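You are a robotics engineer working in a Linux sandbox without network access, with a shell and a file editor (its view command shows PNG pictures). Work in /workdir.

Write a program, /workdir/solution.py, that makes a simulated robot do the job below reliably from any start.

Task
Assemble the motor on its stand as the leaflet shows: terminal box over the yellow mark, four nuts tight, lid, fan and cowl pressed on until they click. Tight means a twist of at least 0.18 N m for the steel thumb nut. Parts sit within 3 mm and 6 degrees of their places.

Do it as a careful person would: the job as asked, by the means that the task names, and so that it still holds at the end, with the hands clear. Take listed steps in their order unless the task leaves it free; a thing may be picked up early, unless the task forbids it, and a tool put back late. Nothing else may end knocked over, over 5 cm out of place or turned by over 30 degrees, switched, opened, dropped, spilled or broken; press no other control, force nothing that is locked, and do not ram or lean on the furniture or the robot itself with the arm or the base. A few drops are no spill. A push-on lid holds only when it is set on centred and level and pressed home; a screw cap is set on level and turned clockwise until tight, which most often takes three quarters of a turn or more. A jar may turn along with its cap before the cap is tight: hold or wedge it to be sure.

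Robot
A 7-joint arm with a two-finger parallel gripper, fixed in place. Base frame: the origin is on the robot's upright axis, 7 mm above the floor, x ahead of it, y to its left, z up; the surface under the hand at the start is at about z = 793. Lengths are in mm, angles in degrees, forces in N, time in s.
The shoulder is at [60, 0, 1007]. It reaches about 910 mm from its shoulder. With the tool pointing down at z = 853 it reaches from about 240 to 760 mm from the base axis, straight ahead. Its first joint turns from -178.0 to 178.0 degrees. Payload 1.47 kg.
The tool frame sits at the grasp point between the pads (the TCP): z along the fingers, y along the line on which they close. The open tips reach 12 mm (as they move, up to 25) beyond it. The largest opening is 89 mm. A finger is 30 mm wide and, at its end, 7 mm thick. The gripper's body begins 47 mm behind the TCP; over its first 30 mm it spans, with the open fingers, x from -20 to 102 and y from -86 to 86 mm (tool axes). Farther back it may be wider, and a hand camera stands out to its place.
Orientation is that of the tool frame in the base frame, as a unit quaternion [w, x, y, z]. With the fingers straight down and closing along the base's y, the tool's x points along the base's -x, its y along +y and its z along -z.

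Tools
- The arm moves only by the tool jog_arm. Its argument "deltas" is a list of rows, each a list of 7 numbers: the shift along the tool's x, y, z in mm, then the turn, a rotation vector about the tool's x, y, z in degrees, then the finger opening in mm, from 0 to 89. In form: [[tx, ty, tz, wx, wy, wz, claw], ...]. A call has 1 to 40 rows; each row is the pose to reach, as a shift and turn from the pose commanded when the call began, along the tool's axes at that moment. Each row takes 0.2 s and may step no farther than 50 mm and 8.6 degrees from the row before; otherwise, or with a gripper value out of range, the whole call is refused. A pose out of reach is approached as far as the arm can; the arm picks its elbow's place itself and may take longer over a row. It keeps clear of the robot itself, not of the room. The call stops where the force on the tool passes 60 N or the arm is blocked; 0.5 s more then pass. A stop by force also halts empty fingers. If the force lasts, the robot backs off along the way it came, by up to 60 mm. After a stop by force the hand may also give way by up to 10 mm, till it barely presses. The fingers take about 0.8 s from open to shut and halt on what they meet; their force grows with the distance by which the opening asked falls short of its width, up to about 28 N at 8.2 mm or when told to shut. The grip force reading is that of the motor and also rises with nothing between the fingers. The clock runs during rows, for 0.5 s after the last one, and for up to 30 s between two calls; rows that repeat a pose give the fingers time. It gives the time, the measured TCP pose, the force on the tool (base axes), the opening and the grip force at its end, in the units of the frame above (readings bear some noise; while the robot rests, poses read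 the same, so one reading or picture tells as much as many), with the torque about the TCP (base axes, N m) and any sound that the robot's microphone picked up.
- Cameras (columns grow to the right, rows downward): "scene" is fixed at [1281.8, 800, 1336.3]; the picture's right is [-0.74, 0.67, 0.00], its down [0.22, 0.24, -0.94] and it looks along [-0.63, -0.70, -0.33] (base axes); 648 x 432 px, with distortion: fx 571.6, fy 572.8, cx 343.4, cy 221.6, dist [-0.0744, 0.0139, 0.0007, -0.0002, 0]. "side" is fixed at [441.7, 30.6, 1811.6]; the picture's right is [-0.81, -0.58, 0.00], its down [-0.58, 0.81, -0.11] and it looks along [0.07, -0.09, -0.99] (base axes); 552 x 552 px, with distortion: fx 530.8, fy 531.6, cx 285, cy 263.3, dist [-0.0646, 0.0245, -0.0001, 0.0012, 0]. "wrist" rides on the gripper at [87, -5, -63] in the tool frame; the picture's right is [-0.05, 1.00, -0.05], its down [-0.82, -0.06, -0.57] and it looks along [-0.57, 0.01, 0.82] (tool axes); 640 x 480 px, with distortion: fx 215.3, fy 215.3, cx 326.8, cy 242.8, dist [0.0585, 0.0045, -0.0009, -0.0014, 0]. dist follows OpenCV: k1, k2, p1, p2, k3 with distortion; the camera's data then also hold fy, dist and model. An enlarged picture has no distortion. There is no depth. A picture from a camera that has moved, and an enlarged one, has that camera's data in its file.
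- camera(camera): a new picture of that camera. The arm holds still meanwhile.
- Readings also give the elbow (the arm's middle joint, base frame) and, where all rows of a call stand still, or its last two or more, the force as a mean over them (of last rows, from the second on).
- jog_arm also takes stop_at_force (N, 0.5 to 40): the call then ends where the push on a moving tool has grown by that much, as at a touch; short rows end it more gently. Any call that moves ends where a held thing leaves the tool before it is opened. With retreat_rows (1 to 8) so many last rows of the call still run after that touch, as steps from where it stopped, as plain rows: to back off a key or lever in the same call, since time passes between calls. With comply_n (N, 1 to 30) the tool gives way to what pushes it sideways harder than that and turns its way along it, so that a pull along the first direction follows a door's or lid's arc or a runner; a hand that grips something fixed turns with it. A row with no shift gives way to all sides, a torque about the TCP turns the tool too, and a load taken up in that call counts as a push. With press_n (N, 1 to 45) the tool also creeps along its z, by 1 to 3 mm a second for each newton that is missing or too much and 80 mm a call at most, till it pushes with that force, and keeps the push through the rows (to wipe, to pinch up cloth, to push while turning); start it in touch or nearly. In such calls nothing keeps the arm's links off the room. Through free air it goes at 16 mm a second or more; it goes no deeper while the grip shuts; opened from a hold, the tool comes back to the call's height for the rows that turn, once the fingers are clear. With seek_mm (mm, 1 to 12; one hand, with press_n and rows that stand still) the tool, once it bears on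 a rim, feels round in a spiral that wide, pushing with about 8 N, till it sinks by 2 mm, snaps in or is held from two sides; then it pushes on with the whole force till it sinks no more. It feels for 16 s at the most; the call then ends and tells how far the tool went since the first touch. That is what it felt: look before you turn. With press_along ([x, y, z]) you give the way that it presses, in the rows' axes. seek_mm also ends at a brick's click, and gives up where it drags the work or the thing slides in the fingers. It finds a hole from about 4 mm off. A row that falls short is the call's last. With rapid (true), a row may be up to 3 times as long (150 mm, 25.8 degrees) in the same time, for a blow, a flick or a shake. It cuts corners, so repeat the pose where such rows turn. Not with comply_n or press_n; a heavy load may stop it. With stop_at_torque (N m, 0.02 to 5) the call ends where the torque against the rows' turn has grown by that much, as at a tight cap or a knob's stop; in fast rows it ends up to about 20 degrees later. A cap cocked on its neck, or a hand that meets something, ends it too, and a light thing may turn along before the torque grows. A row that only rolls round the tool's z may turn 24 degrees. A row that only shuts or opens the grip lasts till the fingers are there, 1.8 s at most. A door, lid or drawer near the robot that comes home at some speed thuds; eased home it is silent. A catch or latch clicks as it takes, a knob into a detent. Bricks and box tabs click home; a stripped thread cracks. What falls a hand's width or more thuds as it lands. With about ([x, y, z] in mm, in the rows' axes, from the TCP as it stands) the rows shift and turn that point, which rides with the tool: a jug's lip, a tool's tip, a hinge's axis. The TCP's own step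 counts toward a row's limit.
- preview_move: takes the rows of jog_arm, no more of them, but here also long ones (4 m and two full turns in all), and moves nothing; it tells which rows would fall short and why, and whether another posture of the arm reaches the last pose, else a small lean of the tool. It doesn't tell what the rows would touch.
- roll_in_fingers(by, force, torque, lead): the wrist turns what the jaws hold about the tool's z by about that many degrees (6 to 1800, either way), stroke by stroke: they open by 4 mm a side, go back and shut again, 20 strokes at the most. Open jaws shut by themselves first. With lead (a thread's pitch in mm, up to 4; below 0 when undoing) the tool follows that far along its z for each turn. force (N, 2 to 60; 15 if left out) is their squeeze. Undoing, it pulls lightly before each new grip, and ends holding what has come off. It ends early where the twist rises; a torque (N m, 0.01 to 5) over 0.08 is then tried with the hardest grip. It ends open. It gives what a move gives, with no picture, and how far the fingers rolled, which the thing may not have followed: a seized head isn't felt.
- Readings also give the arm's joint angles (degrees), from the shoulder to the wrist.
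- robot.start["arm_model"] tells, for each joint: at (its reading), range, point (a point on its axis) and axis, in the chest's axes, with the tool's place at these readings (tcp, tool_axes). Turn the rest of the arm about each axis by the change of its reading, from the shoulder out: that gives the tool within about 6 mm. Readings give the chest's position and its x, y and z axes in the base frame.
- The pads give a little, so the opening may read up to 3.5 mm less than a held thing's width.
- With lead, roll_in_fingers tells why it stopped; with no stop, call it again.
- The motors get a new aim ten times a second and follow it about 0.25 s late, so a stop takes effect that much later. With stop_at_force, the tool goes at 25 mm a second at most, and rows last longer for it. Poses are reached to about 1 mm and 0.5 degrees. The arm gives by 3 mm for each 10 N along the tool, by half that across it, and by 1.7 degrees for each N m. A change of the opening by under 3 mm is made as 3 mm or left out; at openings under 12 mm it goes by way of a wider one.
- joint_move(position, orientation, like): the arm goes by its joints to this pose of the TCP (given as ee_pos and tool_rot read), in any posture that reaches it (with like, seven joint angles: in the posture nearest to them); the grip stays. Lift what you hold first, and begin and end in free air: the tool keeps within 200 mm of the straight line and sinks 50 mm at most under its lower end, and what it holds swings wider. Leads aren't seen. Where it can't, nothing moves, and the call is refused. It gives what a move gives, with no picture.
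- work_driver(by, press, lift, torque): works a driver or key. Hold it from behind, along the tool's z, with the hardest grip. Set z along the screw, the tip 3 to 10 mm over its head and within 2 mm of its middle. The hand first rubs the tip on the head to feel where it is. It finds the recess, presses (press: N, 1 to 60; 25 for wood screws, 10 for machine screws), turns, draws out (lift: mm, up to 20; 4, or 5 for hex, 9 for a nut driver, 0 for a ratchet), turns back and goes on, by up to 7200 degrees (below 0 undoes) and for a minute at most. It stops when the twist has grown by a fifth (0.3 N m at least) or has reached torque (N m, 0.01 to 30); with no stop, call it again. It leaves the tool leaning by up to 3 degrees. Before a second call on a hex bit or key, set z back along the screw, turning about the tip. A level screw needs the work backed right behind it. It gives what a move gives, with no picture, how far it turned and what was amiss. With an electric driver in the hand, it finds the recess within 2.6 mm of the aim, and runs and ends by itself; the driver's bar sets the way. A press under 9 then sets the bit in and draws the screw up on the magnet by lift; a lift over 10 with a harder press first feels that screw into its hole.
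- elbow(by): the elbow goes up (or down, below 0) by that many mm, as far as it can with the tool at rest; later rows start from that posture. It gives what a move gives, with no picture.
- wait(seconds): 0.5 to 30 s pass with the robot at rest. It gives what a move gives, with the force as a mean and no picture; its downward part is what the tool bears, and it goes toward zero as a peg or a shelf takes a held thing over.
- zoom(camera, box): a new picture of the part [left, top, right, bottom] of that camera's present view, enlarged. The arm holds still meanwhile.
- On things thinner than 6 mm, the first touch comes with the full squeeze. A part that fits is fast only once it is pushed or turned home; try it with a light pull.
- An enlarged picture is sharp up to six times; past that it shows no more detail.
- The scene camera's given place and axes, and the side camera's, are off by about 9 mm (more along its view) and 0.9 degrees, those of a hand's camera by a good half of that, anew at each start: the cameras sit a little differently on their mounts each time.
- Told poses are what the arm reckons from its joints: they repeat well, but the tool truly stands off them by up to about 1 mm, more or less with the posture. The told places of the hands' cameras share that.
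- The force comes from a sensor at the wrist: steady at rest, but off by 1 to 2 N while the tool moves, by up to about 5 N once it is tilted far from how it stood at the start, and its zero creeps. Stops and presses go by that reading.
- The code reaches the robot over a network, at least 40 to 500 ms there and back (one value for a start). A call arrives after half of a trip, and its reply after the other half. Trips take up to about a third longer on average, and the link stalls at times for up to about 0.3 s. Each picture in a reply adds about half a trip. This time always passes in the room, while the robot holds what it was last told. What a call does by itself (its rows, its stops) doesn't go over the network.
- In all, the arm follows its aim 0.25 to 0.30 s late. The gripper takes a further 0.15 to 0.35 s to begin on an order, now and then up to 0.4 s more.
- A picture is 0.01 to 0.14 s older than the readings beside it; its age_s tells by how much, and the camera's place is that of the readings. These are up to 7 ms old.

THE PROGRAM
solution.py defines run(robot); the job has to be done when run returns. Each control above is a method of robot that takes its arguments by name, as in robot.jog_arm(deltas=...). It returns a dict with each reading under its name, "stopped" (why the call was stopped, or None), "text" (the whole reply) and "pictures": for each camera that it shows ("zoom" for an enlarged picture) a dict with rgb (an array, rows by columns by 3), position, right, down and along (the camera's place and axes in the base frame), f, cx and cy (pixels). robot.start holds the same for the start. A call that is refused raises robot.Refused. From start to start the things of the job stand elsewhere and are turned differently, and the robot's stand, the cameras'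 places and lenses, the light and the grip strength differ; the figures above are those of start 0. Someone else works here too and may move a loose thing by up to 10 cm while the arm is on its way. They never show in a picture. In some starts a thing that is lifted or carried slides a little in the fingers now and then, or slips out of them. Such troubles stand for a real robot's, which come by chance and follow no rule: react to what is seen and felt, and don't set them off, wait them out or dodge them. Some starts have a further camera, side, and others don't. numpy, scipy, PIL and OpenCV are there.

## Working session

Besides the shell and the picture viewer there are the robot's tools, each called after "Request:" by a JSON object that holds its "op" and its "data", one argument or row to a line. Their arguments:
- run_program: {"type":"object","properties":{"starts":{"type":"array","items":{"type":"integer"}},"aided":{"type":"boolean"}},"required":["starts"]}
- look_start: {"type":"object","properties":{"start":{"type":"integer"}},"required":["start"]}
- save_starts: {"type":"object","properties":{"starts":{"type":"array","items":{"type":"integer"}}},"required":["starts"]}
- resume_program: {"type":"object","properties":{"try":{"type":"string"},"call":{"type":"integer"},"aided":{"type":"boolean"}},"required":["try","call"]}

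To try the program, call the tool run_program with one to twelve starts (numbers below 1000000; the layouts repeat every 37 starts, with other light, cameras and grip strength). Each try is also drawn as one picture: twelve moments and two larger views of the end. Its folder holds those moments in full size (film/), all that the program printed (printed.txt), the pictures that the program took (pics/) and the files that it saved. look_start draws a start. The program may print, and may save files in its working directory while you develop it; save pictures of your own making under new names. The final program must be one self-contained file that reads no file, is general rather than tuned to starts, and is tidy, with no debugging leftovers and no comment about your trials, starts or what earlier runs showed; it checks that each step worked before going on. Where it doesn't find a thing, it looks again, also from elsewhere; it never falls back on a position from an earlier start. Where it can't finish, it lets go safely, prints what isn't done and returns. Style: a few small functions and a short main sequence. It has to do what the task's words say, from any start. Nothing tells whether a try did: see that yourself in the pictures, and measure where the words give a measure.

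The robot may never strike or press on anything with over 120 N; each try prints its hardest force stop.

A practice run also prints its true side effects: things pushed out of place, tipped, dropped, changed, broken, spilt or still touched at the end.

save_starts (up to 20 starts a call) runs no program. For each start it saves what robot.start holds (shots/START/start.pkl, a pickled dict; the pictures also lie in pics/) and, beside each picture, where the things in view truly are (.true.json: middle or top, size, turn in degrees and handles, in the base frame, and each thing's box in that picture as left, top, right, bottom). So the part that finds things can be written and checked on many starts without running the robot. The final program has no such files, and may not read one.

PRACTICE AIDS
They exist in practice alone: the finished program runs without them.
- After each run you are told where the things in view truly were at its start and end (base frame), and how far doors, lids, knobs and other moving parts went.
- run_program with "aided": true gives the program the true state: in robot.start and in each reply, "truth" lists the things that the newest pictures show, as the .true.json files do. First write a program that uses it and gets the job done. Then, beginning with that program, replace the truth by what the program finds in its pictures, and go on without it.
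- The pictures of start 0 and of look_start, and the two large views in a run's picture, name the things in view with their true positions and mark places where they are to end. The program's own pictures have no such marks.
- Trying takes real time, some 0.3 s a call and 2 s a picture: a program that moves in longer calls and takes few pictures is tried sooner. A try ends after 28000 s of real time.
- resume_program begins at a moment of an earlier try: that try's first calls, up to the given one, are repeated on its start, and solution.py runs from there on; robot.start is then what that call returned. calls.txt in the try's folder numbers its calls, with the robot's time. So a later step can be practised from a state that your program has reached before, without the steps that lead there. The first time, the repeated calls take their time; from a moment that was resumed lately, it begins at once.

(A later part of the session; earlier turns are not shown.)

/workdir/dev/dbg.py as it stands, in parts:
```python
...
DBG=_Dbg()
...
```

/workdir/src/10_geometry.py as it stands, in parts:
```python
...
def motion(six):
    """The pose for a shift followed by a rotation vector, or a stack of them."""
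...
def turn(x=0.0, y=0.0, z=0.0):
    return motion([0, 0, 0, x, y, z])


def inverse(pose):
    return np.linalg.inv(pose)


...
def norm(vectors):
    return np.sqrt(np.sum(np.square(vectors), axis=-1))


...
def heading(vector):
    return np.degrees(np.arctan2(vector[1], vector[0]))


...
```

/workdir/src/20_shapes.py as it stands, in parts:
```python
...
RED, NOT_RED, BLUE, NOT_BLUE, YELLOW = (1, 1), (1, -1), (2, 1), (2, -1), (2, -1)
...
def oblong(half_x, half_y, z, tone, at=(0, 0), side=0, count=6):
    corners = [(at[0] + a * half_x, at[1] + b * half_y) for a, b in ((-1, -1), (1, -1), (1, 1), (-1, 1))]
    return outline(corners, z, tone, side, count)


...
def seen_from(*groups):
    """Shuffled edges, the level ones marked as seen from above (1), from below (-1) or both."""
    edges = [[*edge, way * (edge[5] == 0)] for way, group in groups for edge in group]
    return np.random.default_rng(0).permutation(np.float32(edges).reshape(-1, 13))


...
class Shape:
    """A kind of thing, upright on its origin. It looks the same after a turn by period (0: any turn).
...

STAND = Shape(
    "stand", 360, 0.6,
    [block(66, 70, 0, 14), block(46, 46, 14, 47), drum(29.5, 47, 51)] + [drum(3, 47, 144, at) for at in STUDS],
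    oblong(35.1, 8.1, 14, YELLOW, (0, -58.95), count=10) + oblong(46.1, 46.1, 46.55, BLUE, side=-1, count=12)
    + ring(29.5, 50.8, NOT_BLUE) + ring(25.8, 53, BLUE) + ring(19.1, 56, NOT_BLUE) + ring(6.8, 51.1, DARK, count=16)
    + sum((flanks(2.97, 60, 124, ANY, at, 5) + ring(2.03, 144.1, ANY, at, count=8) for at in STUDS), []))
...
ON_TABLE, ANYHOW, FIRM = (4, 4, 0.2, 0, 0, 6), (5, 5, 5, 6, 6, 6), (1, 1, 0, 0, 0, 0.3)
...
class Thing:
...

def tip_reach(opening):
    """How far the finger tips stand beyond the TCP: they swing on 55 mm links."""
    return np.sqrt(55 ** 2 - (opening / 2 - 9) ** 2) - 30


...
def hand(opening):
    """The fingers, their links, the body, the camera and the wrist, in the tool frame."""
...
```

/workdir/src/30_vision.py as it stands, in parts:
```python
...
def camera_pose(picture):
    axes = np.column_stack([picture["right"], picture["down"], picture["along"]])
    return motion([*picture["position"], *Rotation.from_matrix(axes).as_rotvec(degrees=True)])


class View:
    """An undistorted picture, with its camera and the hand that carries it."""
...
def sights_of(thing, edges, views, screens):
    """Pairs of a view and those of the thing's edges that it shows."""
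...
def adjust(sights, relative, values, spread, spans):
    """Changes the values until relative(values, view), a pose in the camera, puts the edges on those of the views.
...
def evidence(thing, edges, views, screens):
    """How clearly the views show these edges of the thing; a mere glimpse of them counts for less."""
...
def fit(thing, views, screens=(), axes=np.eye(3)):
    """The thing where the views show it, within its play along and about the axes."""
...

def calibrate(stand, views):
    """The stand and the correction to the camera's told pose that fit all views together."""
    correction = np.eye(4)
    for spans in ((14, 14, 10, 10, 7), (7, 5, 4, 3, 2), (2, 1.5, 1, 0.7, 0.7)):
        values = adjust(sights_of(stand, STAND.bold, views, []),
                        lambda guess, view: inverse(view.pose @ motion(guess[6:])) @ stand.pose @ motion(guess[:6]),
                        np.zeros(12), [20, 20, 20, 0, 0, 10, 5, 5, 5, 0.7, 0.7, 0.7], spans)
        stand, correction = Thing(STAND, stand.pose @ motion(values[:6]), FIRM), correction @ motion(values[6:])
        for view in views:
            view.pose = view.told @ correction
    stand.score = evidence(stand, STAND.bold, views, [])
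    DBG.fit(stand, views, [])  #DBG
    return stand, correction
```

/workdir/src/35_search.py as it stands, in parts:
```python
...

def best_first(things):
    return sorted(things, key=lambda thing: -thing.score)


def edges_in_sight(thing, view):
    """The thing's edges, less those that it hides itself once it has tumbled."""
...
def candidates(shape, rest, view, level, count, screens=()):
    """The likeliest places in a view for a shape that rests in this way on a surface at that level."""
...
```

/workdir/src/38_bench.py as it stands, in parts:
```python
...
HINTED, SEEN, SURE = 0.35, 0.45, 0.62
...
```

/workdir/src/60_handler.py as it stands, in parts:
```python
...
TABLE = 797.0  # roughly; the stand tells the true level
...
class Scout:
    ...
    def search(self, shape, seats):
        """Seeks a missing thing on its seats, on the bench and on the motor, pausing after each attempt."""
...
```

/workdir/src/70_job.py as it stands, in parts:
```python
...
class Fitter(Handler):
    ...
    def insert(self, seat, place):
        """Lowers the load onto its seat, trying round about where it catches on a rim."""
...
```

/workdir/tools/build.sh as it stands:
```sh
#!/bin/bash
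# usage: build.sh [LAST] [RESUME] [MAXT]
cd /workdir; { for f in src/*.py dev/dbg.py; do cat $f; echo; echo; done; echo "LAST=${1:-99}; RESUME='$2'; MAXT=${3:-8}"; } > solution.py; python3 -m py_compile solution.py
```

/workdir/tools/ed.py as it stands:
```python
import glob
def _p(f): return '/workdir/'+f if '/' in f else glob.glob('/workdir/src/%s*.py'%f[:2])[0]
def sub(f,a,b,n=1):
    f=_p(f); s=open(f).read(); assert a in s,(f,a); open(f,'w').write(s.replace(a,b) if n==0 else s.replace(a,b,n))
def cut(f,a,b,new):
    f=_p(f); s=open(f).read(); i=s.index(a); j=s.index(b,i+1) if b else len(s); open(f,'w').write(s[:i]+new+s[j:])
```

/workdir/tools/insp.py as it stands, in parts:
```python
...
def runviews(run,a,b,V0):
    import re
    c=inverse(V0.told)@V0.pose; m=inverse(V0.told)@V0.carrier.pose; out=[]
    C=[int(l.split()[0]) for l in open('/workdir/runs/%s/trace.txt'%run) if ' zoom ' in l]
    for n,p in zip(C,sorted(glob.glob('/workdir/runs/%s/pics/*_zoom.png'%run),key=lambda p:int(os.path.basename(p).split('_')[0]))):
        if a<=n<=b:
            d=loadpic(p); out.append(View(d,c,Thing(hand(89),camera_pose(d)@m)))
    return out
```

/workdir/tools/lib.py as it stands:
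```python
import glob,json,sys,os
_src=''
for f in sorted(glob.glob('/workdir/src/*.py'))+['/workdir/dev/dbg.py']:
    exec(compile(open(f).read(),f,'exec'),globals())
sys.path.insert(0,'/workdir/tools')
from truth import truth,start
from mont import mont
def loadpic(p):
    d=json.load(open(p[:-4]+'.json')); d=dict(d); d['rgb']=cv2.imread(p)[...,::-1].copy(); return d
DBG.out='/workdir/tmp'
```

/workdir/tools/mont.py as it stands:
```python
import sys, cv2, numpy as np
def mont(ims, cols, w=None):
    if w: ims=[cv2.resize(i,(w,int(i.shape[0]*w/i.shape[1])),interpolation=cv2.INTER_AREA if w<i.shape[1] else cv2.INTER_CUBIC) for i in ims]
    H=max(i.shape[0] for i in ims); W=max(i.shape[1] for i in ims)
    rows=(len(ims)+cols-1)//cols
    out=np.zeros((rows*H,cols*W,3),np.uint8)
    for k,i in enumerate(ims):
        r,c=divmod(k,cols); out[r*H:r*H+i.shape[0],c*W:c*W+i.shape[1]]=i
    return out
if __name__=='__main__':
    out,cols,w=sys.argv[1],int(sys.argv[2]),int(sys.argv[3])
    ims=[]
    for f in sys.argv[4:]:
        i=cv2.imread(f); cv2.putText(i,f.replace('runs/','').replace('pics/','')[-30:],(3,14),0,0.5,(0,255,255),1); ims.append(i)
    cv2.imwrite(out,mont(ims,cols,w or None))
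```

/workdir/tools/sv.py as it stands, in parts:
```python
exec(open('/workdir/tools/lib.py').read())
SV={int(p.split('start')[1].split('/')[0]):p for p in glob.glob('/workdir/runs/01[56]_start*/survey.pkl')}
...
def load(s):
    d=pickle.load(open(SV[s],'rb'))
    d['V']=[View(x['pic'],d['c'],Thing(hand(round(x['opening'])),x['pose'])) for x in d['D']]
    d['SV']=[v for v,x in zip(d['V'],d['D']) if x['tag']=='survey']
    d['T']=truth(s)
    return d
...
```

View /workdir/tmp/a.jpg

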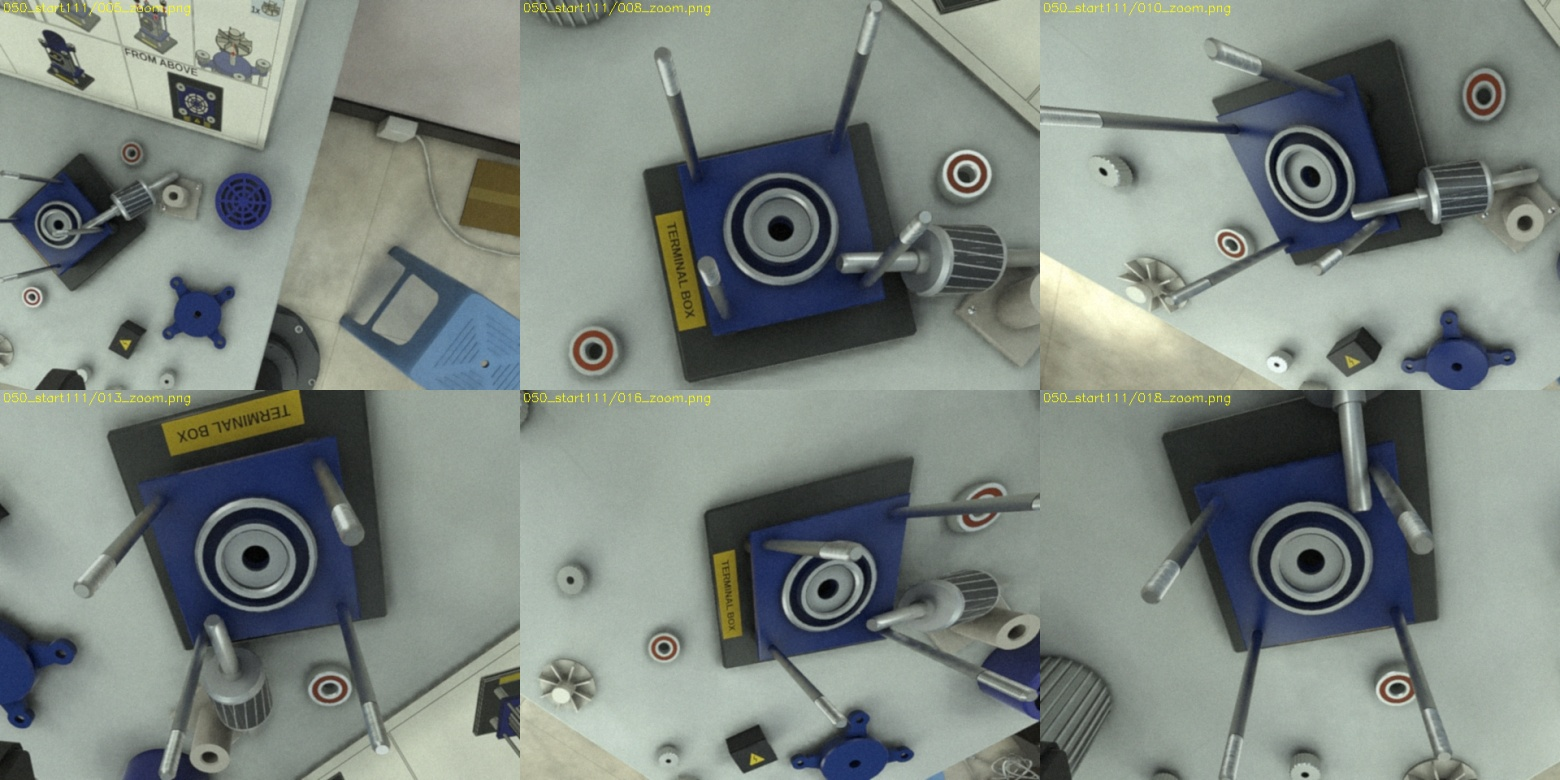

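```bash
cd /workdir && ls runs/050_start103/pics | grep png | tr '\n' ' ' | cut -c1-900; echo; cat > tmp/e.py <<'E'
import sys; sys.path.insert(0,'/workdir/tools')
from ed import *
sub('20','STAND = Shape(','MARK = oblong(35.1, 8.1, 14, YELLOW, (0, -58.95), count=10)\nSTAND = Shape(')
sub('20',"    oblong(35.1, 8.1, 14, YELLOW, (0, -58.95), count=10) + oblong(46.1","    MARK + oblong(46.1")
cut('30','def calibrate',None,'''def by_its_mark(stand, views):
    """The stand in that quarter turn which has the yellow mark where the views show it, scored by the mark alone."""
    ways = [replace(stand, pose=stand.pose @ turn(z=yaw)) for yaw in range(0, 360, 90)]
    return best_first(replace(way, score=evidence(way, seen_from((0, MARK)), views, [])) for way in ways)[0]


def calibrate(stand, views):
    """The stand and the correction to the camera's told pose that fit all views together."""
    correction = np.eye(4)
    for spans in ((14, 14, 10, 10, 7), (7, 5, 4, 3, 2), (2, 1.5, 1), (2, 1.5, 1, 0.7, 0.7)):
        values = adjust(sights_of(stand, STAND.bold, views, []),
                        lambda guess, view: inverse(view.pose @ motion(guess[6:])) @ stand.pose @ motion(guess[:6]),
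                        np.zeros(12), [20, 20, 20, 0, 0, 10, 5, 5, 5, 0.7, 0.7, 0.7], spans)
        correction = correction @ motion(values[6:])
        for view in views:
            view.pose = view.told @ correction
        stand = by_its_mark(Thing(STAND, stand.pose @ motion(values[:6]), FIRM), views)
    DBG.log('mark', stand.score)  #DBG
    stand.score = min(stand.score, evidence(stand, STAND.bold, views, []))
    DBG.fit(stand, views, [])  #DBG
    return stand, correction
''')
sub('35','''def best_first(things):
    return sorted(things, key=lambda thing: -thing.score)


''','')
sub('20','''def tip_reach(''','''def best_first(things):
    return sorted(things, key=lambda thing: -thing.score)


def tip_reach(''')
E
python3 tmp/e.py; cat tools/sv.py; cat tools/truth.py
```

```text
000_scene.png 000_side.png 000_wrist.png 001_wrist.png 005_zoom.png 007_zoom.png 010_zoom.png 013_zoom.png 016_zoom.png 018_zoom.png 023_zoom.png 025_zoom.png 028_zoom.png 030_zoom.png 033_zoom.png 035_zoom.png 038_zoom.png 040_zoom.png 043_zoom.png 046_zoom.png 048_zoom.png 051_zoom.png 053_zoom.png 058_zoom.png 064_zoom.png 068_zoom.png 069_zoom.png 075_zoom.png 077_zoom.png 080_zoom.png 082_zoom.png 084_zoom.png 087_zoom.png 092_zoom.png 096_zoom.png 097_zoom.png 103_zoom.png 105_zoom.png 107_zoom.png 110_zoom.png 112_zoom.png 114_zoom.png 117_zoom.png 121_zoom.png 124_zoom.png 128_zoom.png 132_zoom.png 133_zoom.png 138_zoom.png 141_zoom.png 143_zoom.png 145_zoom.png 147_zoom.png 150_zoom.png 154_zoom.png 162_zoom.png 164_zoom.png 167_zoom.png 169_zoom.png 174_zoom.png 177_zoom.png 178_zoom.png 190_zoom.png 193_zoom.png 201_zoom.png 203_zoom.png 206_zoom.png 208_zoom.png 210_zoom.png 

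exec(open('/workdir/tools/lib.py').read())
SV={int(p.split('start')[1].split('/')[0]):p for p in glob.glob('/workdir/runs/01[56]_start*/survey.pkl')}
NAMES={'ball bearing':BEARING,'stator':STATOR,'rotor':ROTOR,'end shield':SHIELD,'terminal board':BOARD,'steel thumb nut':NUT,'terminal box lid':LID,'cooling fan':FAN,'fan cowl':COWL,'motor stand':STAND}
def load(s):
    d=pickle.load(open(SV[s],'rb'))
    d['V']=[View(x['pic'],d['c'],Thing(hand(round(x['opening'])),x['pose'])) for x in d['D']]
    d['SV']=[v for v,x in zip(d['V'],d['D']) if x['tag']=='survey']
    d['T']=truth(s)
    return d
def crop(v,sh,P,txt='',size=150):
    u=v.project(carry(P,sh.middle)); h=(sh.radius+6)*v.scale_at(carry(P,sh.middle)); k=size/2/h
    M=np.array([[k,0,size/2-k*u.real],[0,k,size/2-k*u.imag]])
    im=cv2.warpAffine(v.picture['rgb'][...,::-1],M,(size,size),flags=cv2.INTER_CUBIC)
    for _,e in sights_of(Thing(sh,P),sh.edges,[v],[]):
        for w in (trace(v,inverse(v.pose)@P,e)[0]-u)*k+size/2*(1+1j): cv2.circle(im,(int(w.real*16),int(w.imag*16)),8,(0,255,0),-1,cv2.LINE_AA,4)
    cv2.putText(im,txt,(2,11),0,0.38,(0,255,255),1,cv2.LINE_AA); return im
def ortho(v,P,hx,hy,k=4,tick=10):
    X,Y=np.meshgrid(np.arange(-hx*k,hx*k)/k,-np.arange(-hy*k,hy*k)/k)
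    u=v.project(carry(P,np.stack([X,Y,0*X],-1))); im=sample(v.picture['rgb'][...,::-1].copy(),u)
    for x in range(-hx//tick*tick,hx+1,tick):
        cv2.line(im,(int((x+hx)*k),0),(int((x+hx)*k),6),(0,255,255)); 
        if x%(2*tick)==0: cv2.putText(im,str(x),(int((x+hx)*k)-8,18),0,0.35,(0,255,255),1)
    for y in range(-hy//tick*tick,hy+1,tick):
        cv2.line(im,(0,int((hy-y)*k)),(6,int((hy-y)*k)),(0,255,255)); cv2.putText(im,str(y),(8,int((hy-y)*k)+4),0,0.35,(0,255,255),1)
    return im
import json,glob,pickle,os,numpy as np
def truth(s):
    out=[]
    for f in glob.glob(f'/workdir/shots/{s}/pics/*.true.json'):
        for t in json.load(open(f))['things']:
            if not any(o['name']==t['name'] and o['centre']==t['centre'] for o in out): out.append(t)
    return out
def start(s): return pickle.load(open(f'/workdir/shots/{s}/start.pkl','rb'))
```

```bash
cd /workdir && cat > tools/mark.py <<'E'
exec(open('/workdir/tools/lib.py').read())
import multiprocessing as mp
cv2.setNumThreads(1); DBG.quiet=1
MOUNT=camera_pose(dict(position=[87,-5,-63],right=[-0.05,1,-0.05],down=[-0.82,-0.06,-0.57],along=[-0.57,0.01,0.82]))
def V(p):
    d=loadpic(p); return View(d,np.eye(4),Thing(hand(89),camera_pose(d)@inverse(MOUNT)))
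def job(r):
    ps=sorted(glob.glob(r+'/pics/*_zoom.png'))
    if len(ps)<8 or int(os.path.basename(ps[0])[:3])>8: return r+' skip'
    for k in range(3):
        v=V(ps[k]); st=None
        for h in candidates(STAND,np.eye(4),v,TABLE,1): st=fit(replace(h,play=(5,5,12,0,0,4)),[v])
        if st and st.score>SURE: break
    out='%s k%d spot %.2f yaw %4d |'%(r[5:],k,st.score,heading(st.pose[:3,0]))
    for yaw in (0,90):
        vs=[V(p) for p in ps[k:k+6]]; s,c=calibrate(replace(st,pose=st.pose@turn(z=yaw)),vs)
        m=[evidence(replace(s,pose=s.pose@turn(z=a)),seen_from((0,MARK)),vs,[]) for a in (0,90,180,270)]
        out+=' %s %.1f all %.2f mark %.2f/%.2f |'%(s.pose[:3,3].round(1),heading(s.pose[:3,0]),evidence(s,STAND.bold,vs,[]),m[0],max(m[1:]))
    return ' '.join(out.split())
if __name__=='__main__':
    for o in mp.Pool(2).imap(job,sys.argv[1:]): print(o,flush=True)
E
time python3 tools/mark.py runs/050_* runs/049_* runs/047_* runs/046_* 2>&1 | tail -50
P=runs/050_start103/pics; python3 tools/mont.py tmp/b.jpg 4 400 $(ls $P/*_zoom.png | tail -8)
```

```text
050_start100 k0 spot 1.09 yaw -92 | [295.3 490. 793.7] -92.4 all 1.15 mark 1.19/-0.05 | [295.3 490. 793.8] -92.4 all 1.16 mark 1.19/-0.05 |
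050_start101 k0 spot 1.14 yaw -39 | [409.6 405.9 802.8] -39.5 all 1.10 mark 1.19/-0.11 | [409.6 405.9 802.8] -39.4 all 1.10 mark 1.19/-0.11 |
050_start102 k0 spot 1.12 yaw -75 | [512.8 331.5 808. ] -75.5 all 1.13 mark 1.25/-0.16 | [512.8 331.5 808.1] -75.5 all 1.13 mark 1.25/-0.17 |
050_start103 k0 spot 1.00 yaw -65 | [619.5 265.6 801.2] -65.9 all 1.11 mark 1.17/-0.06 | [619.5 265.6 801.1] -65.9 all 1.11 mark 1.16/-0.06 |
050_start104 k0 spot 0.92 yaw -110 | [ 393.6 -274.3 802.5] -110.9 all 1.04 mark 1.16/-0.09 | [ 393.6 -274.3 802.4] -110.9 all 1.04 mark 1.15/-0.09 |
050_start105 k0 spot 1.01 yaw -21 | [468.4 421.6 793.5] -21.6 all 1.05 mark 1.18/-0.13 | [468.4 421.6 793.4] -21.6 all 1.05 mark 1.18/-0.13 |
050_start106 k0 spot 1.12 yaw -14 | [430.9 350.4 795.7] -14.0 all 1.15 mark 1.14/-0.06 | [430.9 350.4 795.7] -13.9 all 1.15 mark 1.14/-0.06 |
050_start107 k0 spot 1.15 yaw -100 | [591.9 230.9 809.4] -100.9 all 1.14 mark 1.19/-0.06 | [591.9 230.9 809.4] -100.9 all 1.14 mark 1.20/-0.05 |
050_start108 k0 spot 1.06 yaw -65 | [537.7 208.1 809.2] -65.8 all 1.11 mark 1.21/-0.04 | [537.7 208.1 809.2] -65.8 all 1.11 mark 1.21/-0.05 |
050_start109 k0 spot 1.06 yaw -85 | [474.6 270.2 807. ] -86.3 all 1.11 mark 1.12/-0.16 | [474.6 270.2 807. ] -86.3 all 1.12 mark 1.13/-0.16 |
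050_start110 k0 spot 1.09 yaw -147 | [ 674.6 -118. 795.1] -147.7 all 1.11 mark 1.13/-0.09 | [ 674.6 -118. 795.1] -147.7 all 1.11 mark 1.13/-0.09 |
050_start111 k0 spot 0.66 yaw -90 | [ 589.8 -154.4 792.6] -179.1 all 1.01 mark 0.89/-0.08 | [ 589.8 -154.4 792.6] -179.1 all 1.01 mark 0.89/-0.08 |
049_start45 k0 spot 1.10 yaw -86 | [448. 488.6 801.4] -86.4 all 1.11 mark 1.22/-0.10 | [448. 488.7 801.7] -86.4 all 1.11 mark 1.21/-0.10 |
049_start46 k0 spot 1.05 yaw -97 | [593.1 110. 795.1] -97.3 all 1.07 mark 1.17/-0.08 | [593.1 110. 795.1] -97.3 all 1.07 mark 1.17/-0.08 |
049_start47 k0 spot 1.16 yaw -20 | [307.5 485.3 795.3] -20.4 all 1.11 mark 1.21/-0.07 | [307.5 485.3 795.3] -20.4 all 1.11 mark 1.21/-0.07 |
049_start48 k0 spot 1.03 yaw -100 | [600. 224.6 797. ] -100.8 all 1.10 mark 1.13/-0.10 | [600. 224.6 797. ] -100.8 all 1.10 mark 1.13/-0.09 |
049_start50 k0 spot 1.11 yaw -105 | [498.6 330.7 792.3] -105.9 all 1.17 mark 1.25/-0.02 | [498.6 330.7 792.3] -105.9 all 1.17 mark 1.25/-0.02 |
049_start52 k0 spot 1.17 yaw -50 | [430.2 356.1 807. ] -50.5 all 1.18 mark 1.25/-0.02 | [430.2 356.1 807. ] -50.5 all 1.19 mark 1.25/-0.02 |
049_start54 k0 spot 1.06 yaw -88 | [460.6 367.6 791.4] -88.3 all 1.18 mark 1.10/-0.09 | [460.6 367.6 791.5] -88.3 all 1.18 mark 1.10/-0.09 |
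049_start61 k0 spot 1.11 yaw -145 | [520.7 357.2 791.5] -145.5 all 1.17 mark 1.12/-0.09 | [520.7 357.2 791.5] -145.5 all 1.17 mark 1.12/-0.09 |
049_start62 k0 spot 1.02 yaw -14 | [331.5 428.1 798.6] -13.8 all 1.14 mark 1.17/-0.03 | [331.5 428.1 798.6] -13.7 all 1.14 mark 1.17/-0.03 |
049_start63 k0 spot 1.13 yaw -92 | [294.8 490.4 796.2] -92.4 all 1.17 mark 1.19/-0.06 | [294.8 490.4 796.2] -92.4 all 1.17 mark 1.19/-0.06 |
049_start75 k0 spot 1.03 yaw -2 | [266.3 488.8 808.8] -2.8 all 1.08 mark 1.14/-0.04 | [266.3 488.8 808.8] -2.8 all 1.08 mark 1.14/-0.04 |
049_start76 k0 spot 0.86 yaw -58 | [408.2 349.6 792.6] -58.1 all 1.01 mark 1.13/-0.03 | [408.2 349.6 792.5] -58.1 all 1.01 mark 1.13/-0.02 |
047_start37 k0 spot 1.12 yaw -179 | [ 590.4 -153.8 793.7] -179.1 all 1.15 mark 1.14/-0.01 | [ 590.4 -153.8 793.6] -179.1 all 1.15 mark 1.14/-0.01 |
047_start38 k0 spot 0.90 yaw -2 | [265.7 488.9 808.9] -2.9 all 1.01 mark 1.12/-0.06 | [265.7 488.9 808.8] -2.9 all 1.01 mark 1.12/-0.06 |
047_start39 k0 spot 0.88 yaw -58 | [408.2 349.2 792.6] -58.0 all 0.98 mark 1.07/-0.10 | [408.2 349.2 792.5] -58.0 all 0.98 mark 1.07/-0.11 |
047_start41 k0 spot 1.13 yaw 175 | [ 341.3 -472.7 803.3] 175.5 all 1.14 mark 1.13/-0.08 | [ 341.3 -472.8 803.2] 175.5 all 1.14 mark 1.13/-0.08 |
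047_start42 k0 spot 1.03 yaw -70 | [438.5 266.9 802.5] -70.6 all 1.09 mark 1.16/-0.07 | [438.5 266.9 802.4] -70.6 all 1.09 mark 1.16/-0.07 |
047_start43 k0 spot 0.95 yaw -120 | [573.3 322. 806.5] -121.1 all 1.11 mark 1.17/-0.18 | [573.3 322. 806.5] -121.0 all 1.11 mark 1.16/-0.18 |
047_start44 k0 spot 1.23 yaw -117 | [617.2 333.4 802.6] -117.1 all 1.22 mark 1.18/-0.09 | [617.2 333.4 802.6] -117.1 all 1.22 mark 1.18/-0.09 |
047_start49 k0 spot 1.10 yaw -53 | [343.1 426.6 794.1] -53.3 all 1.14 mark 1.24/-0.01 | [343.1 426.6 794.1] -53.3 all 1.14 mark 1.24/-0.00 |
047_start53 k0 spot 1.08 yaw -96 | [455.6 269.4 790.5] -96.1 all 1.14 mark 1.14/-0.07 | [455.6 269.4 790.5] -96.1 all 1.14 mark 1.14/-0.07 |
047_start57 k0 spot 1.13 yaw -27 | [468.2 481.8 797.6] -28.1 all 1.11 mark 1.24/-0.06 | [468.2 481.8 797.6] -28.1 all 1.11 mark 1.24/-0.06 |
047_start66 k0 spot 1.06 yaw -66 | [619.7 266.8 801.4] -66.4 all 1.12 mark 1.21/-0.06 | [619.7 266.8 801.4] -66.4 all 1.12 mark 1.21/-0.06 |
047_start73 k0 spot 1.15 yaw -147 | [ 674.9 -118.2 795.1] -147.7 all 1.15 mark 1.16/-0.09 | [ 674.9 -118.2 795.1] -147.7 all 1.15 mark 1.16/-0.09 |
046_start15 k0 spot 1.02 yaw -50 | [430. 355.9 807.5] -50.3 all 1.07 mark 1.16/-0.03 | [430. 355.9 807.5] -50.4 all 1.07 mark 1.16/-0.03 |
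046_start18 k0 spot 1.10 yaw -41 | [324.2 465.9 792.4] -42.1 all 1.11 mark 1.14/-0.03 | [324.2 465.9 792.4] -42.1 all 1.11 mark 1.14/-0.03 |
046_start19 k0 spot 1.09 yaw -97 | [570.3 162.9 805.9] -96.9 all 1.10 mark 1.18/-0.07 | [570.3 162.9 805.8] -97.0 all 1.09 mark 1.19/-0.06 |
046_start23 k0 spot 0.96 yaw -43 | [406.5 346.5 809.4] -43.5 all 1.09 mark 1.09/-0.04 | [406.5 346.5 809.4] -43.5 all 1.09 mark 1.09/-0.05 |
046_start24 k0 spot 0.97 yaw -146 | [520.7 357.1 790.5] -145.6 all 1.02 mark 0.99/-0.03 | [520.7 357.1 790.4] -145.6 all 1.02 mark 0.99/-0.03 |
046_start28 k0 spot 1.13 yaw -75 | [512.3 331.6 806.7] -75.4 all 1.16 mark 1.25/-0.13 | [512.3 331.6 806.7] -75.4 all 1.16 mark 1.25/-0.13 |
046_start30 k0 spot 1.06 yaw -111 | [ 393.3 -273.9 803.1] -111.0 all 1.10 mark 1.25/-0.13 | [ 393.3 -273.9 803. ] -111.0 all 1.10 mark 1.25/-0.12 |
046_start33 k0 spot 1.12 yaw -100 | [592. 231.2 809.6] -100.9 all 1.14 mark 1.13/-0.09 | [592. 231.2 809.6] -100.9 all 1.14 mark 1.13/-0.09 |
046_start34 k0 spot 1.16 yaw -65 | [537.9 207.3 808.6] -65.8 all 1.16 mark 1.23/-0.09 | [537.9 207.3 808.7] -65.8 all 1.16 mark 1.23/-0.09 |
real	2m47.362s
user	5m12.211s
sys	0m12.308s
```

View /workdir/tmp/b.jpg

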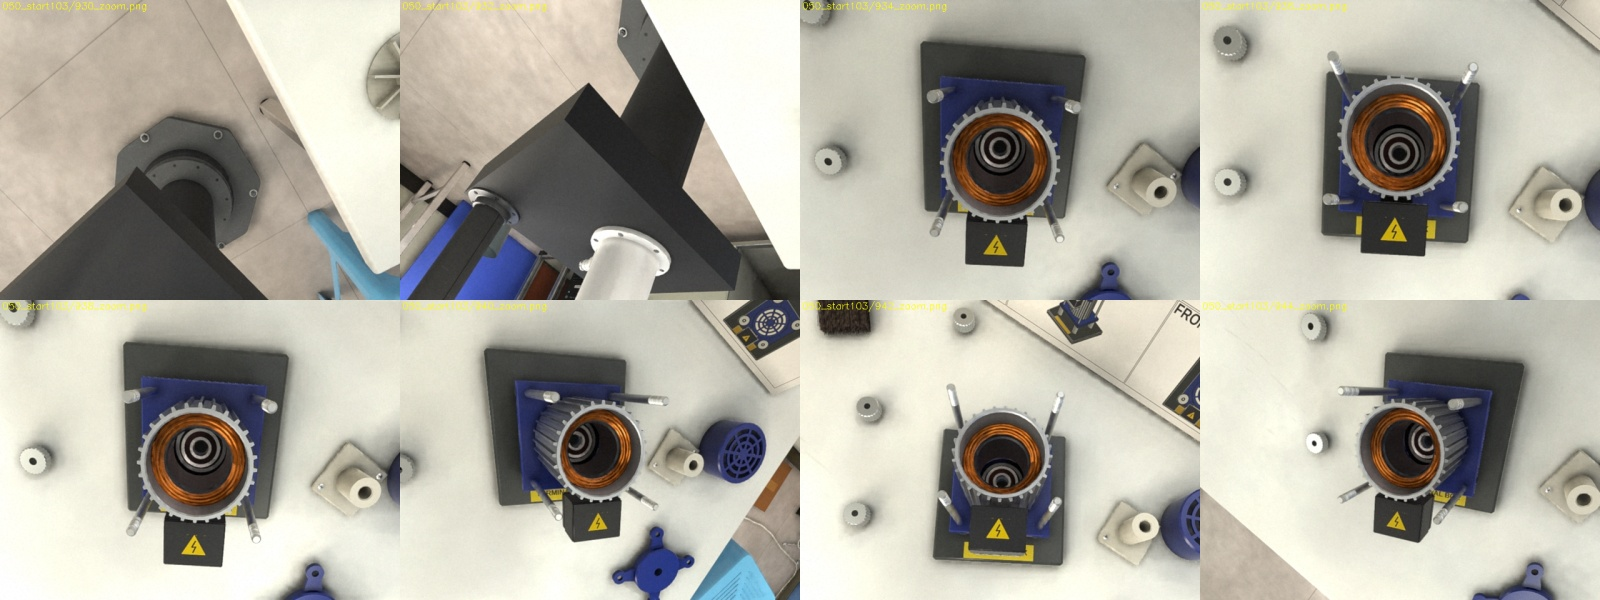

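```bash
cd /workdir && tools/build.sh 7 "" 2; grep -h "TROUBLE" runs/04[4-9]*/log.txt | grep "slipped out" | sed 's/.*TROUBLE step \([0-9]*\).*/\1/' | sort -n | uniq -c; ls -d runs/04[4-9]* | wc -l
```

```text
      3 2
      4 3
      1 4
      1 5
     10 6
      2 7
      6 8
      3 9
      3 10
      1 14
      1 15
48
```

```bash
cd /workdir && P=runs/050_start103/pics; F=$(ls $P/*_zoom.png | awk -F/ '{n=substr($4,1,3)+0; if(n>=200&&n<=250)print}'); python3 tools/mont.py tmp/b.jpg 5 330 $F; for f in $F; do python3 -c "
import json,sys; d=json.load(open('$f'[:-4]+'.json')); print('$f'[-12:-9],d['position'],d['along'])"; done
```

```text
201 [653.1, 275.1, 1059.1] [-0.4661, -0.2613, -0.8453]
203 [737.1, 177.1, 1118.4] [-0.2686, -0.1197, -0.9558]
206 [742.6, 264.9, 1040.1] [-0.299, -0.4545, -0.8391]
208 [694.3, 165.9, 1056.9] [-0.0997, -0.0766, -0.9921]
210 [784.9, 102.9, 1039.9] [-0.4603, 0.1611, -0.8731]
213 [795.8, 138.6, 951.7] [-0.4154, 0.1422, -0.8985]
217 [801.2, 136.5, 903.3] [-0.4233, 0.1424, -0.8947]
225 [396.5, 595.5, 1041.3] [0.0445, -0.5438, -0.838]
227 [420.2, 487.8, 1057.8] [-0.0278, -0.122, -0.9921]
229 [529.8, 495.6, 1041.2] [-0.4565, -0.1618, -0.8749]
232 [444.6, 517.2, 971.4] [0.0526, 0.0634, -0.9966]
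236 [448.5, 544.7, 931.5] [0.0529, 0.0636, -0.9966]
241 [525.9, 378.1, 1119.4] [-0.1956, -0.2179, -0.9562]
244 [742.1, 266.3, 1041.0] [-0.2966, -0.4522, -0.8412]
246 [694.4, 167.2, 1056.9] [-0.0985, -0.0787, -0.992]
248 [785.9, 103.9, 1040.6] [-0.4588, 0.1582, -0.8743]
250 [688.8, 558.9, 986.4] [0.5283, 0.0648, -0.8466]
```

View /workdir/tmp/b.jpg

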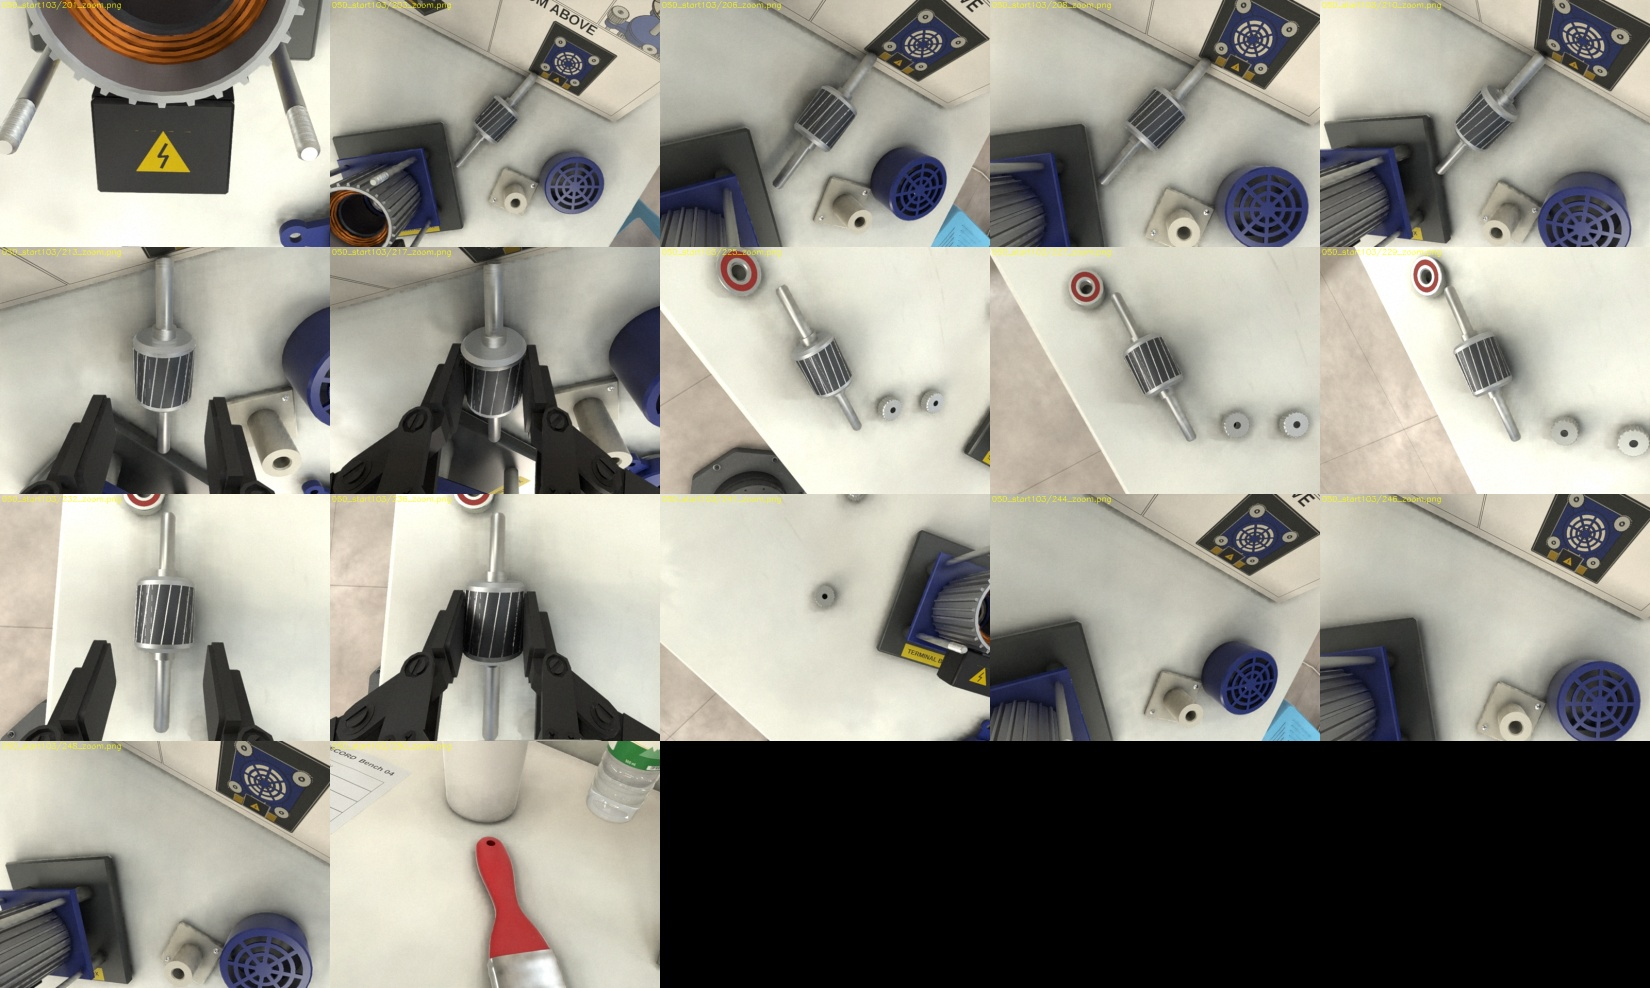

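```bash
cd /workdir && cat > tmp/q.py <<'E'
import glob,re,numpy as np
def vec(s): return np.array([float(x) for x in re.findall(r'-?\d+\.?\d*',s)])
rows=[]; aside=0; n=0
for f in sorted(glob.glob('runs/04[0-9]_*/log.txt')):
    L=open(f).read().split('\n'); T={int(l.split()[0]):l for l in open(f.replace('log.','trace.'))}
    st=[l for l in L if re.search(r'fit\d+ stand',l)]
    if not st: continue
    n+=1; aside+=any('PLAN aside rotor w' in l for l in L)
    S=vec(re.search(r'stand \[(.*?)\]',st[-1]).group(1))
    for i,l in enumerate(L):
        if 'TROUBLE' in l and 'slipped out' in l:
            c=int(re.search(r'call (\d+)',l).group(1)); p=vec(re.search(r'-> [\d.]+ \[(.*?)\]',T[c]).group(1))
            name=[x for x in L[:i] if ' took ' in x]
            if not name: continue
            name=name[-1].split('took ')[1].split(' opening')[0]
            q=None
            for x in L[i:]:
                m=re.search(r'fit\d+ %s \[(.*?)\].*tilt ([\d.]+) score ([\d.]+) (revisit|search|locate)'%name,x)
                if m and float(m.group(3))>0.7: q=vec(m.group(1)); break
            rows.append((name,round(p[2]-S[2]),round(np.linalg.norm((p-S)[:2])),None if q is None else round(np.linalg.norm((q-p)[:2])),f.split('/')[1],'holder' if 'stand_rotor_up' in l else ''))
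for r in sorted(rows,key=lambda r:r[:2]): print(*r)
print(n,aside)
E
python3 tmp/q.py
```

```text
ball bearing 34 166 16 047_start39 
ball bearing 111 109 253 045_start27 
ball bearing 118 123 19 047_start43 
ball bearing 182 2 2 046_start24 
ball bearing 205 2 1 046_start24 
cooling fan 134 142 18 045_start21 
end shield 40 166 38 044_start16 
end shield 102 168 40 046_start23 
end shield 108 152 14 046_start33 
end shield 120 154 29 047_start41 
end shield 122 143 6 046_start34 
end shield 154 133 18 046_start15 
fan cowl 152 139 14 044_start14 
rotor 69 166 74 044_start16 holder
rotor 70 166 105 044_start16 holder
rotor 70 180 91 046_start34 holder
rotor 70 166 55 047_start53 holder
rotor 87 222 92 047_start43 holder
rotor 120 170 13 045_start8 holder
rotor 129 107 78 049_start54 holder
rotor 144 153 59 046_start23 holder
rotor 192 147 23 047_start53 
rotor 296 38 37 045_start7 
stator 100 238 14 045_start21 
stator 114 181 28 049_start61 
stator 162 131 19 046_start33 
stator 223 75 11 045_start8 
terminal board 147 101 8 049_start45 
terminal box lid 54 206 2 047_start43 
thumb nut 47 256 6 044_start20 
thumb nut 56 171 6 047_start66 
thumb nut 66 183 67 044_start29 
thumb nut 69 186 37 049_start54 
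thumb nut 115 136 150 049_start54 
thumb nut 187 66 257 046_start15 
50 16
```

Request:
{"op": "run_program", "data": {
  "starts": [103,106,109],
  "aided": false
}}

```text
start 103: the program ran to its end; ended at 752 s after 277 calls; force stops 0; side effects: none; picture: runs/051_start103/film.png
truly, at the start (base frame, mm): ball bearing middle [447.0, 301.0, 806.0], turned 20.0 degrees; ball bearing middle [432.0, 607.0, 806.0], turned -21.0 degrees; stator middle [567.0, 546.0, 841.0], turned 5.0 degrees; rotor middle [728.0, 176.0, 819.0], turned -115.0 degrees; end shield middle [509.0, 82.0, 811.0], turned 162.0 degrees; terminal board middle [678.0, 402.0, 812.0], turned -15.0 degrees; steel thumb nut middle [473.0, 435.0, 809.0], turned -15.0 degrees; steel thumb nut middle [782.0, 396.0, 809.0], turned -162.0 degrees; steel thumb nut middle [640.0, 434.0, 809.0], turned -2.0 degrees; steel thumb nut middle [518.0, 404.0, 809.0], turned 1.0 degrees; terminal box lid middle [769.0, 204.0, 814.0], turned -134.0 degrees; cooling fan middle [395.0, 146.0, 813.0], turned -130.0 degrees; fan cowl middle [686.0, 66.0, 821.0], turned -119.0 degrees; motor stand middle [620.0, 266.0, 873.0], turned -66.0 degrees
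truly, at the end (base frame, mm): ball bearing middle [620.0, 267.0, 857.0], turned -1.0 degrees; ball bearing middle [432.0, 607.0, 806.0], turned -21.0 degrees; stator middle [605.0, 259.0, 889.0], turned -66.0 degrees; rotor middle [620.0, 266.0, 892.0], turned -119.0 degrees; end shield middle [509.0, 82.0, 811.0], turned 162.0 degrees; terminal board middle [572.0, 244.0, 906.0], turned -66.0 degrees; steel thumb nut middle [473.0, 435.0, 809.0], turned -15.0 degrees; steel thumb nut middle [782.0, 396.0, 809.0], turned -162.0 degrees; steel thumb nut middle [640.0, 434.0, 809.0], turned -2.0 degrees; steel thumb nut middle [518.0, 404.0, 809.0], turned 1.0 degrees; terminal box lid middle [572.0, 244.0, 908.0], turned -66.0 degrees; cooling fan middle [395.0, 146.0, 813.0], turned -130.0 degrees; fan cowl middle [686.0, 66.0, 821.0], turned -119.0 degrees; motor stand middle [620.0, 266.0, 873.0], turned -66.0 degrees; leaflet middle [895.0, 230.0, 934.0], turned -98.0 degrees; dusting brush middle [799.0, 565.0, 810.0], turned -146.0 degrees
TROUBLE step 5 call 139: the terminal box lid has been moved <install put_on fetch pick_up take reach_for>
Setback: the terminal box lid has been moved.
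steps 7 sim 751 real 720

start 106: the program ran to its end; ended at 728 s after 302 calls; force stops 0; side effects: none; picture: runs/051_start106/film.png
truly, at the start (base frame, mm): ball bearing middle [358.0, 522.0, 800.0], turned -43.0 degrees; ball bearing middle [594.0, 403.0, 800.0], turned 9.0 degrees; stator middle [190.0, 523.0, 836.0], turned -162.0 degrees; rotor middle [572.0, 436.0, 814.0], turned 115.0 degrees; end shield middle [585.0, 211.0, 805.0], turned 16.0 degrees; terminal board middle [425.0, 121.0, 806.0], turned 147.0 degrees; steel thumb nut middle [529.0, 95.0, 804.0], turned -9.0 degrees; steel thumb nut middle [471.0, 553.0, 804.0], turned -157.0 degrees; steel thumb nut middle [308.0, 272.0, 804.0], turned 164.0 degrees; steel thumb nut middle [494.0, 164.0, 804.0], turned -51.0 degrees; terminal box lid middle [298.0, 416.0, 809.0], turned -85.0 degrees; cooling fan middle [266.0, 329.0, 808.0], turned -88.0 degrees; fan cowl middle [675.0, 300.0, 815.0], turned -142.0 degrees; motor stand middle [431.0, 351.0, 868.0], turned -14.0 degrees; leaflet middle [691.0, 540.0, 928.0], turned -51.0 degrees
truly, at the end (base frame, mm): ball bearing middle [431.0, 351.0, 851.0], turned -30.0 degrees; ball bearing middle [594.0, 403.0, 800.0], turned 9.0 degrees; stator middle [427.0, 335.0, 884.0], turned -14.0 degrees; rotor middle [431.0, 351.0, 887.0], turned -137.0 degrees; end shield middle [585.0, 211.0, 805.0], turned 16.0 degrees; terminal board middle [418.0, 300.0, 900.0], turned 166.0 degrees; steel thumb nut middle [529.0, 95.0, 804.0], turned -9.0 degrees; steel thumb nut middle [471.0, 553.0, 804.0], turned -157.0 degrees; steel thumb nut middle [308.0, 272.0, 804.0], turned 164.0 degrees; steel thumb nut middle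 [494.0, 164.0, 804.0], turned -51.0 degrees; terminal box lid middle [418.0, 300.0, 903.0], turned -14.0 degrees; cooling fan middle [266.0, 329.0, 808.0], turned -88.0 degrees; fan cowl middle [675.0, 300.0, 815.0], turned -142.0 degrees; motor stand middle [431.0, 351.0, 868.0], turned -14.0 degrees; leaflet middle [691.0, 540.0, 928.0], turned -51.0 degrees
TROUBLE step 3 call 120: the stator is not on its seat <install put_on confirm>
Setback: the stator is not on its seat.
steps 7 sim 728 real 786

start 109: the program ran to its end; ended at 468 s after 210 calls; force stops 0; side effects: none; picture: runs/051_start109/film.png
truly, at the start (base frame, mm): ball bearing middle [584.0, 352.0, 812.0], turned 143.0 degrees; ball bearing middle [334.0, 405.0, 812.0], turned -92.0 degrees; stator middle [527.0, 478.0, 848.0], turned -33.0 degrees; rotor middle [601.0, 194.0, 826.0], turned -80.0 degrees; end shield middle [469.0, 70.0, 817.0], turned -98.0 degrees; terminal board middle [270.0, 327.0, 818.0], turned -96.0 degrees; steel thumb nut middle [367.0, 220.0, 816.0], turned -2.0 degrees; steel thumb nut middle [292.0, 233.0, 816.0], turned -162.0 degrees; steel thumb nut middle [303.0, 148.0, 816.0], turned 21.0 degrees; steel thumb nut middle [353.0, 486.0, 816.0], turned -131.0 degrees; terminal box lid middle [355.0, -31.0, 821.0], turned -10.0 degrees; cooling fan middle [325.0, 73.0, 820.0], turned -112.0 degrees; fan cowl middle [564.0, 24.0, 827.0], turned -160.0 degrees; motor stand middle [474.0, 271.0, 880.0], turned -86.0 degrees
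truly, at the end (base frame, mm): ball bearing middle [584.0, 352.0, 812.0], turned 143.0 degrees; ball bearing middle [474.0, 271.0, 863.0], turned -146.0 degrees; stator middle [458.0, 269.0, 896.0], turned -86.0 degrees; rotor middle [474.0, 270.0, 899.0], turned -38.0 degrees; end shield middle [469.0, 70.0, 817.0], turned -98.0 degrees; terminal board middle [422.0, 267.0, 912.0], turned -86.0 degrees; steel thumb nut middle [367.0, 220.0, 816.0], turned -2.0 degrees; steel thumb nut middle [292.0, 233.0, 816.0], turned -162.0 degrees; steel thumb nut middle [303.0, 148.0, 816.0], turned 21.0 degrees; steel thumb nut middle [353.0, 486.0, 816.0], turned -131.0 degrees; terminal box lid middle [422.0, 267.0, 915.0], turned -86.0 degrees; cooling fan middle [325.0, 73.0, 820.0], turned -112.0 degrees; fan cowl middle [564.0, 24.0, 827.0], turned -160.0 degrees; motor stand middle [474.0, 271.0, 880.0], turned -86.0 degrees; leaflet middle [773.0, 297.0, 940.0], turned -81.0 degrees
steps 7 sim 468 real 513
```

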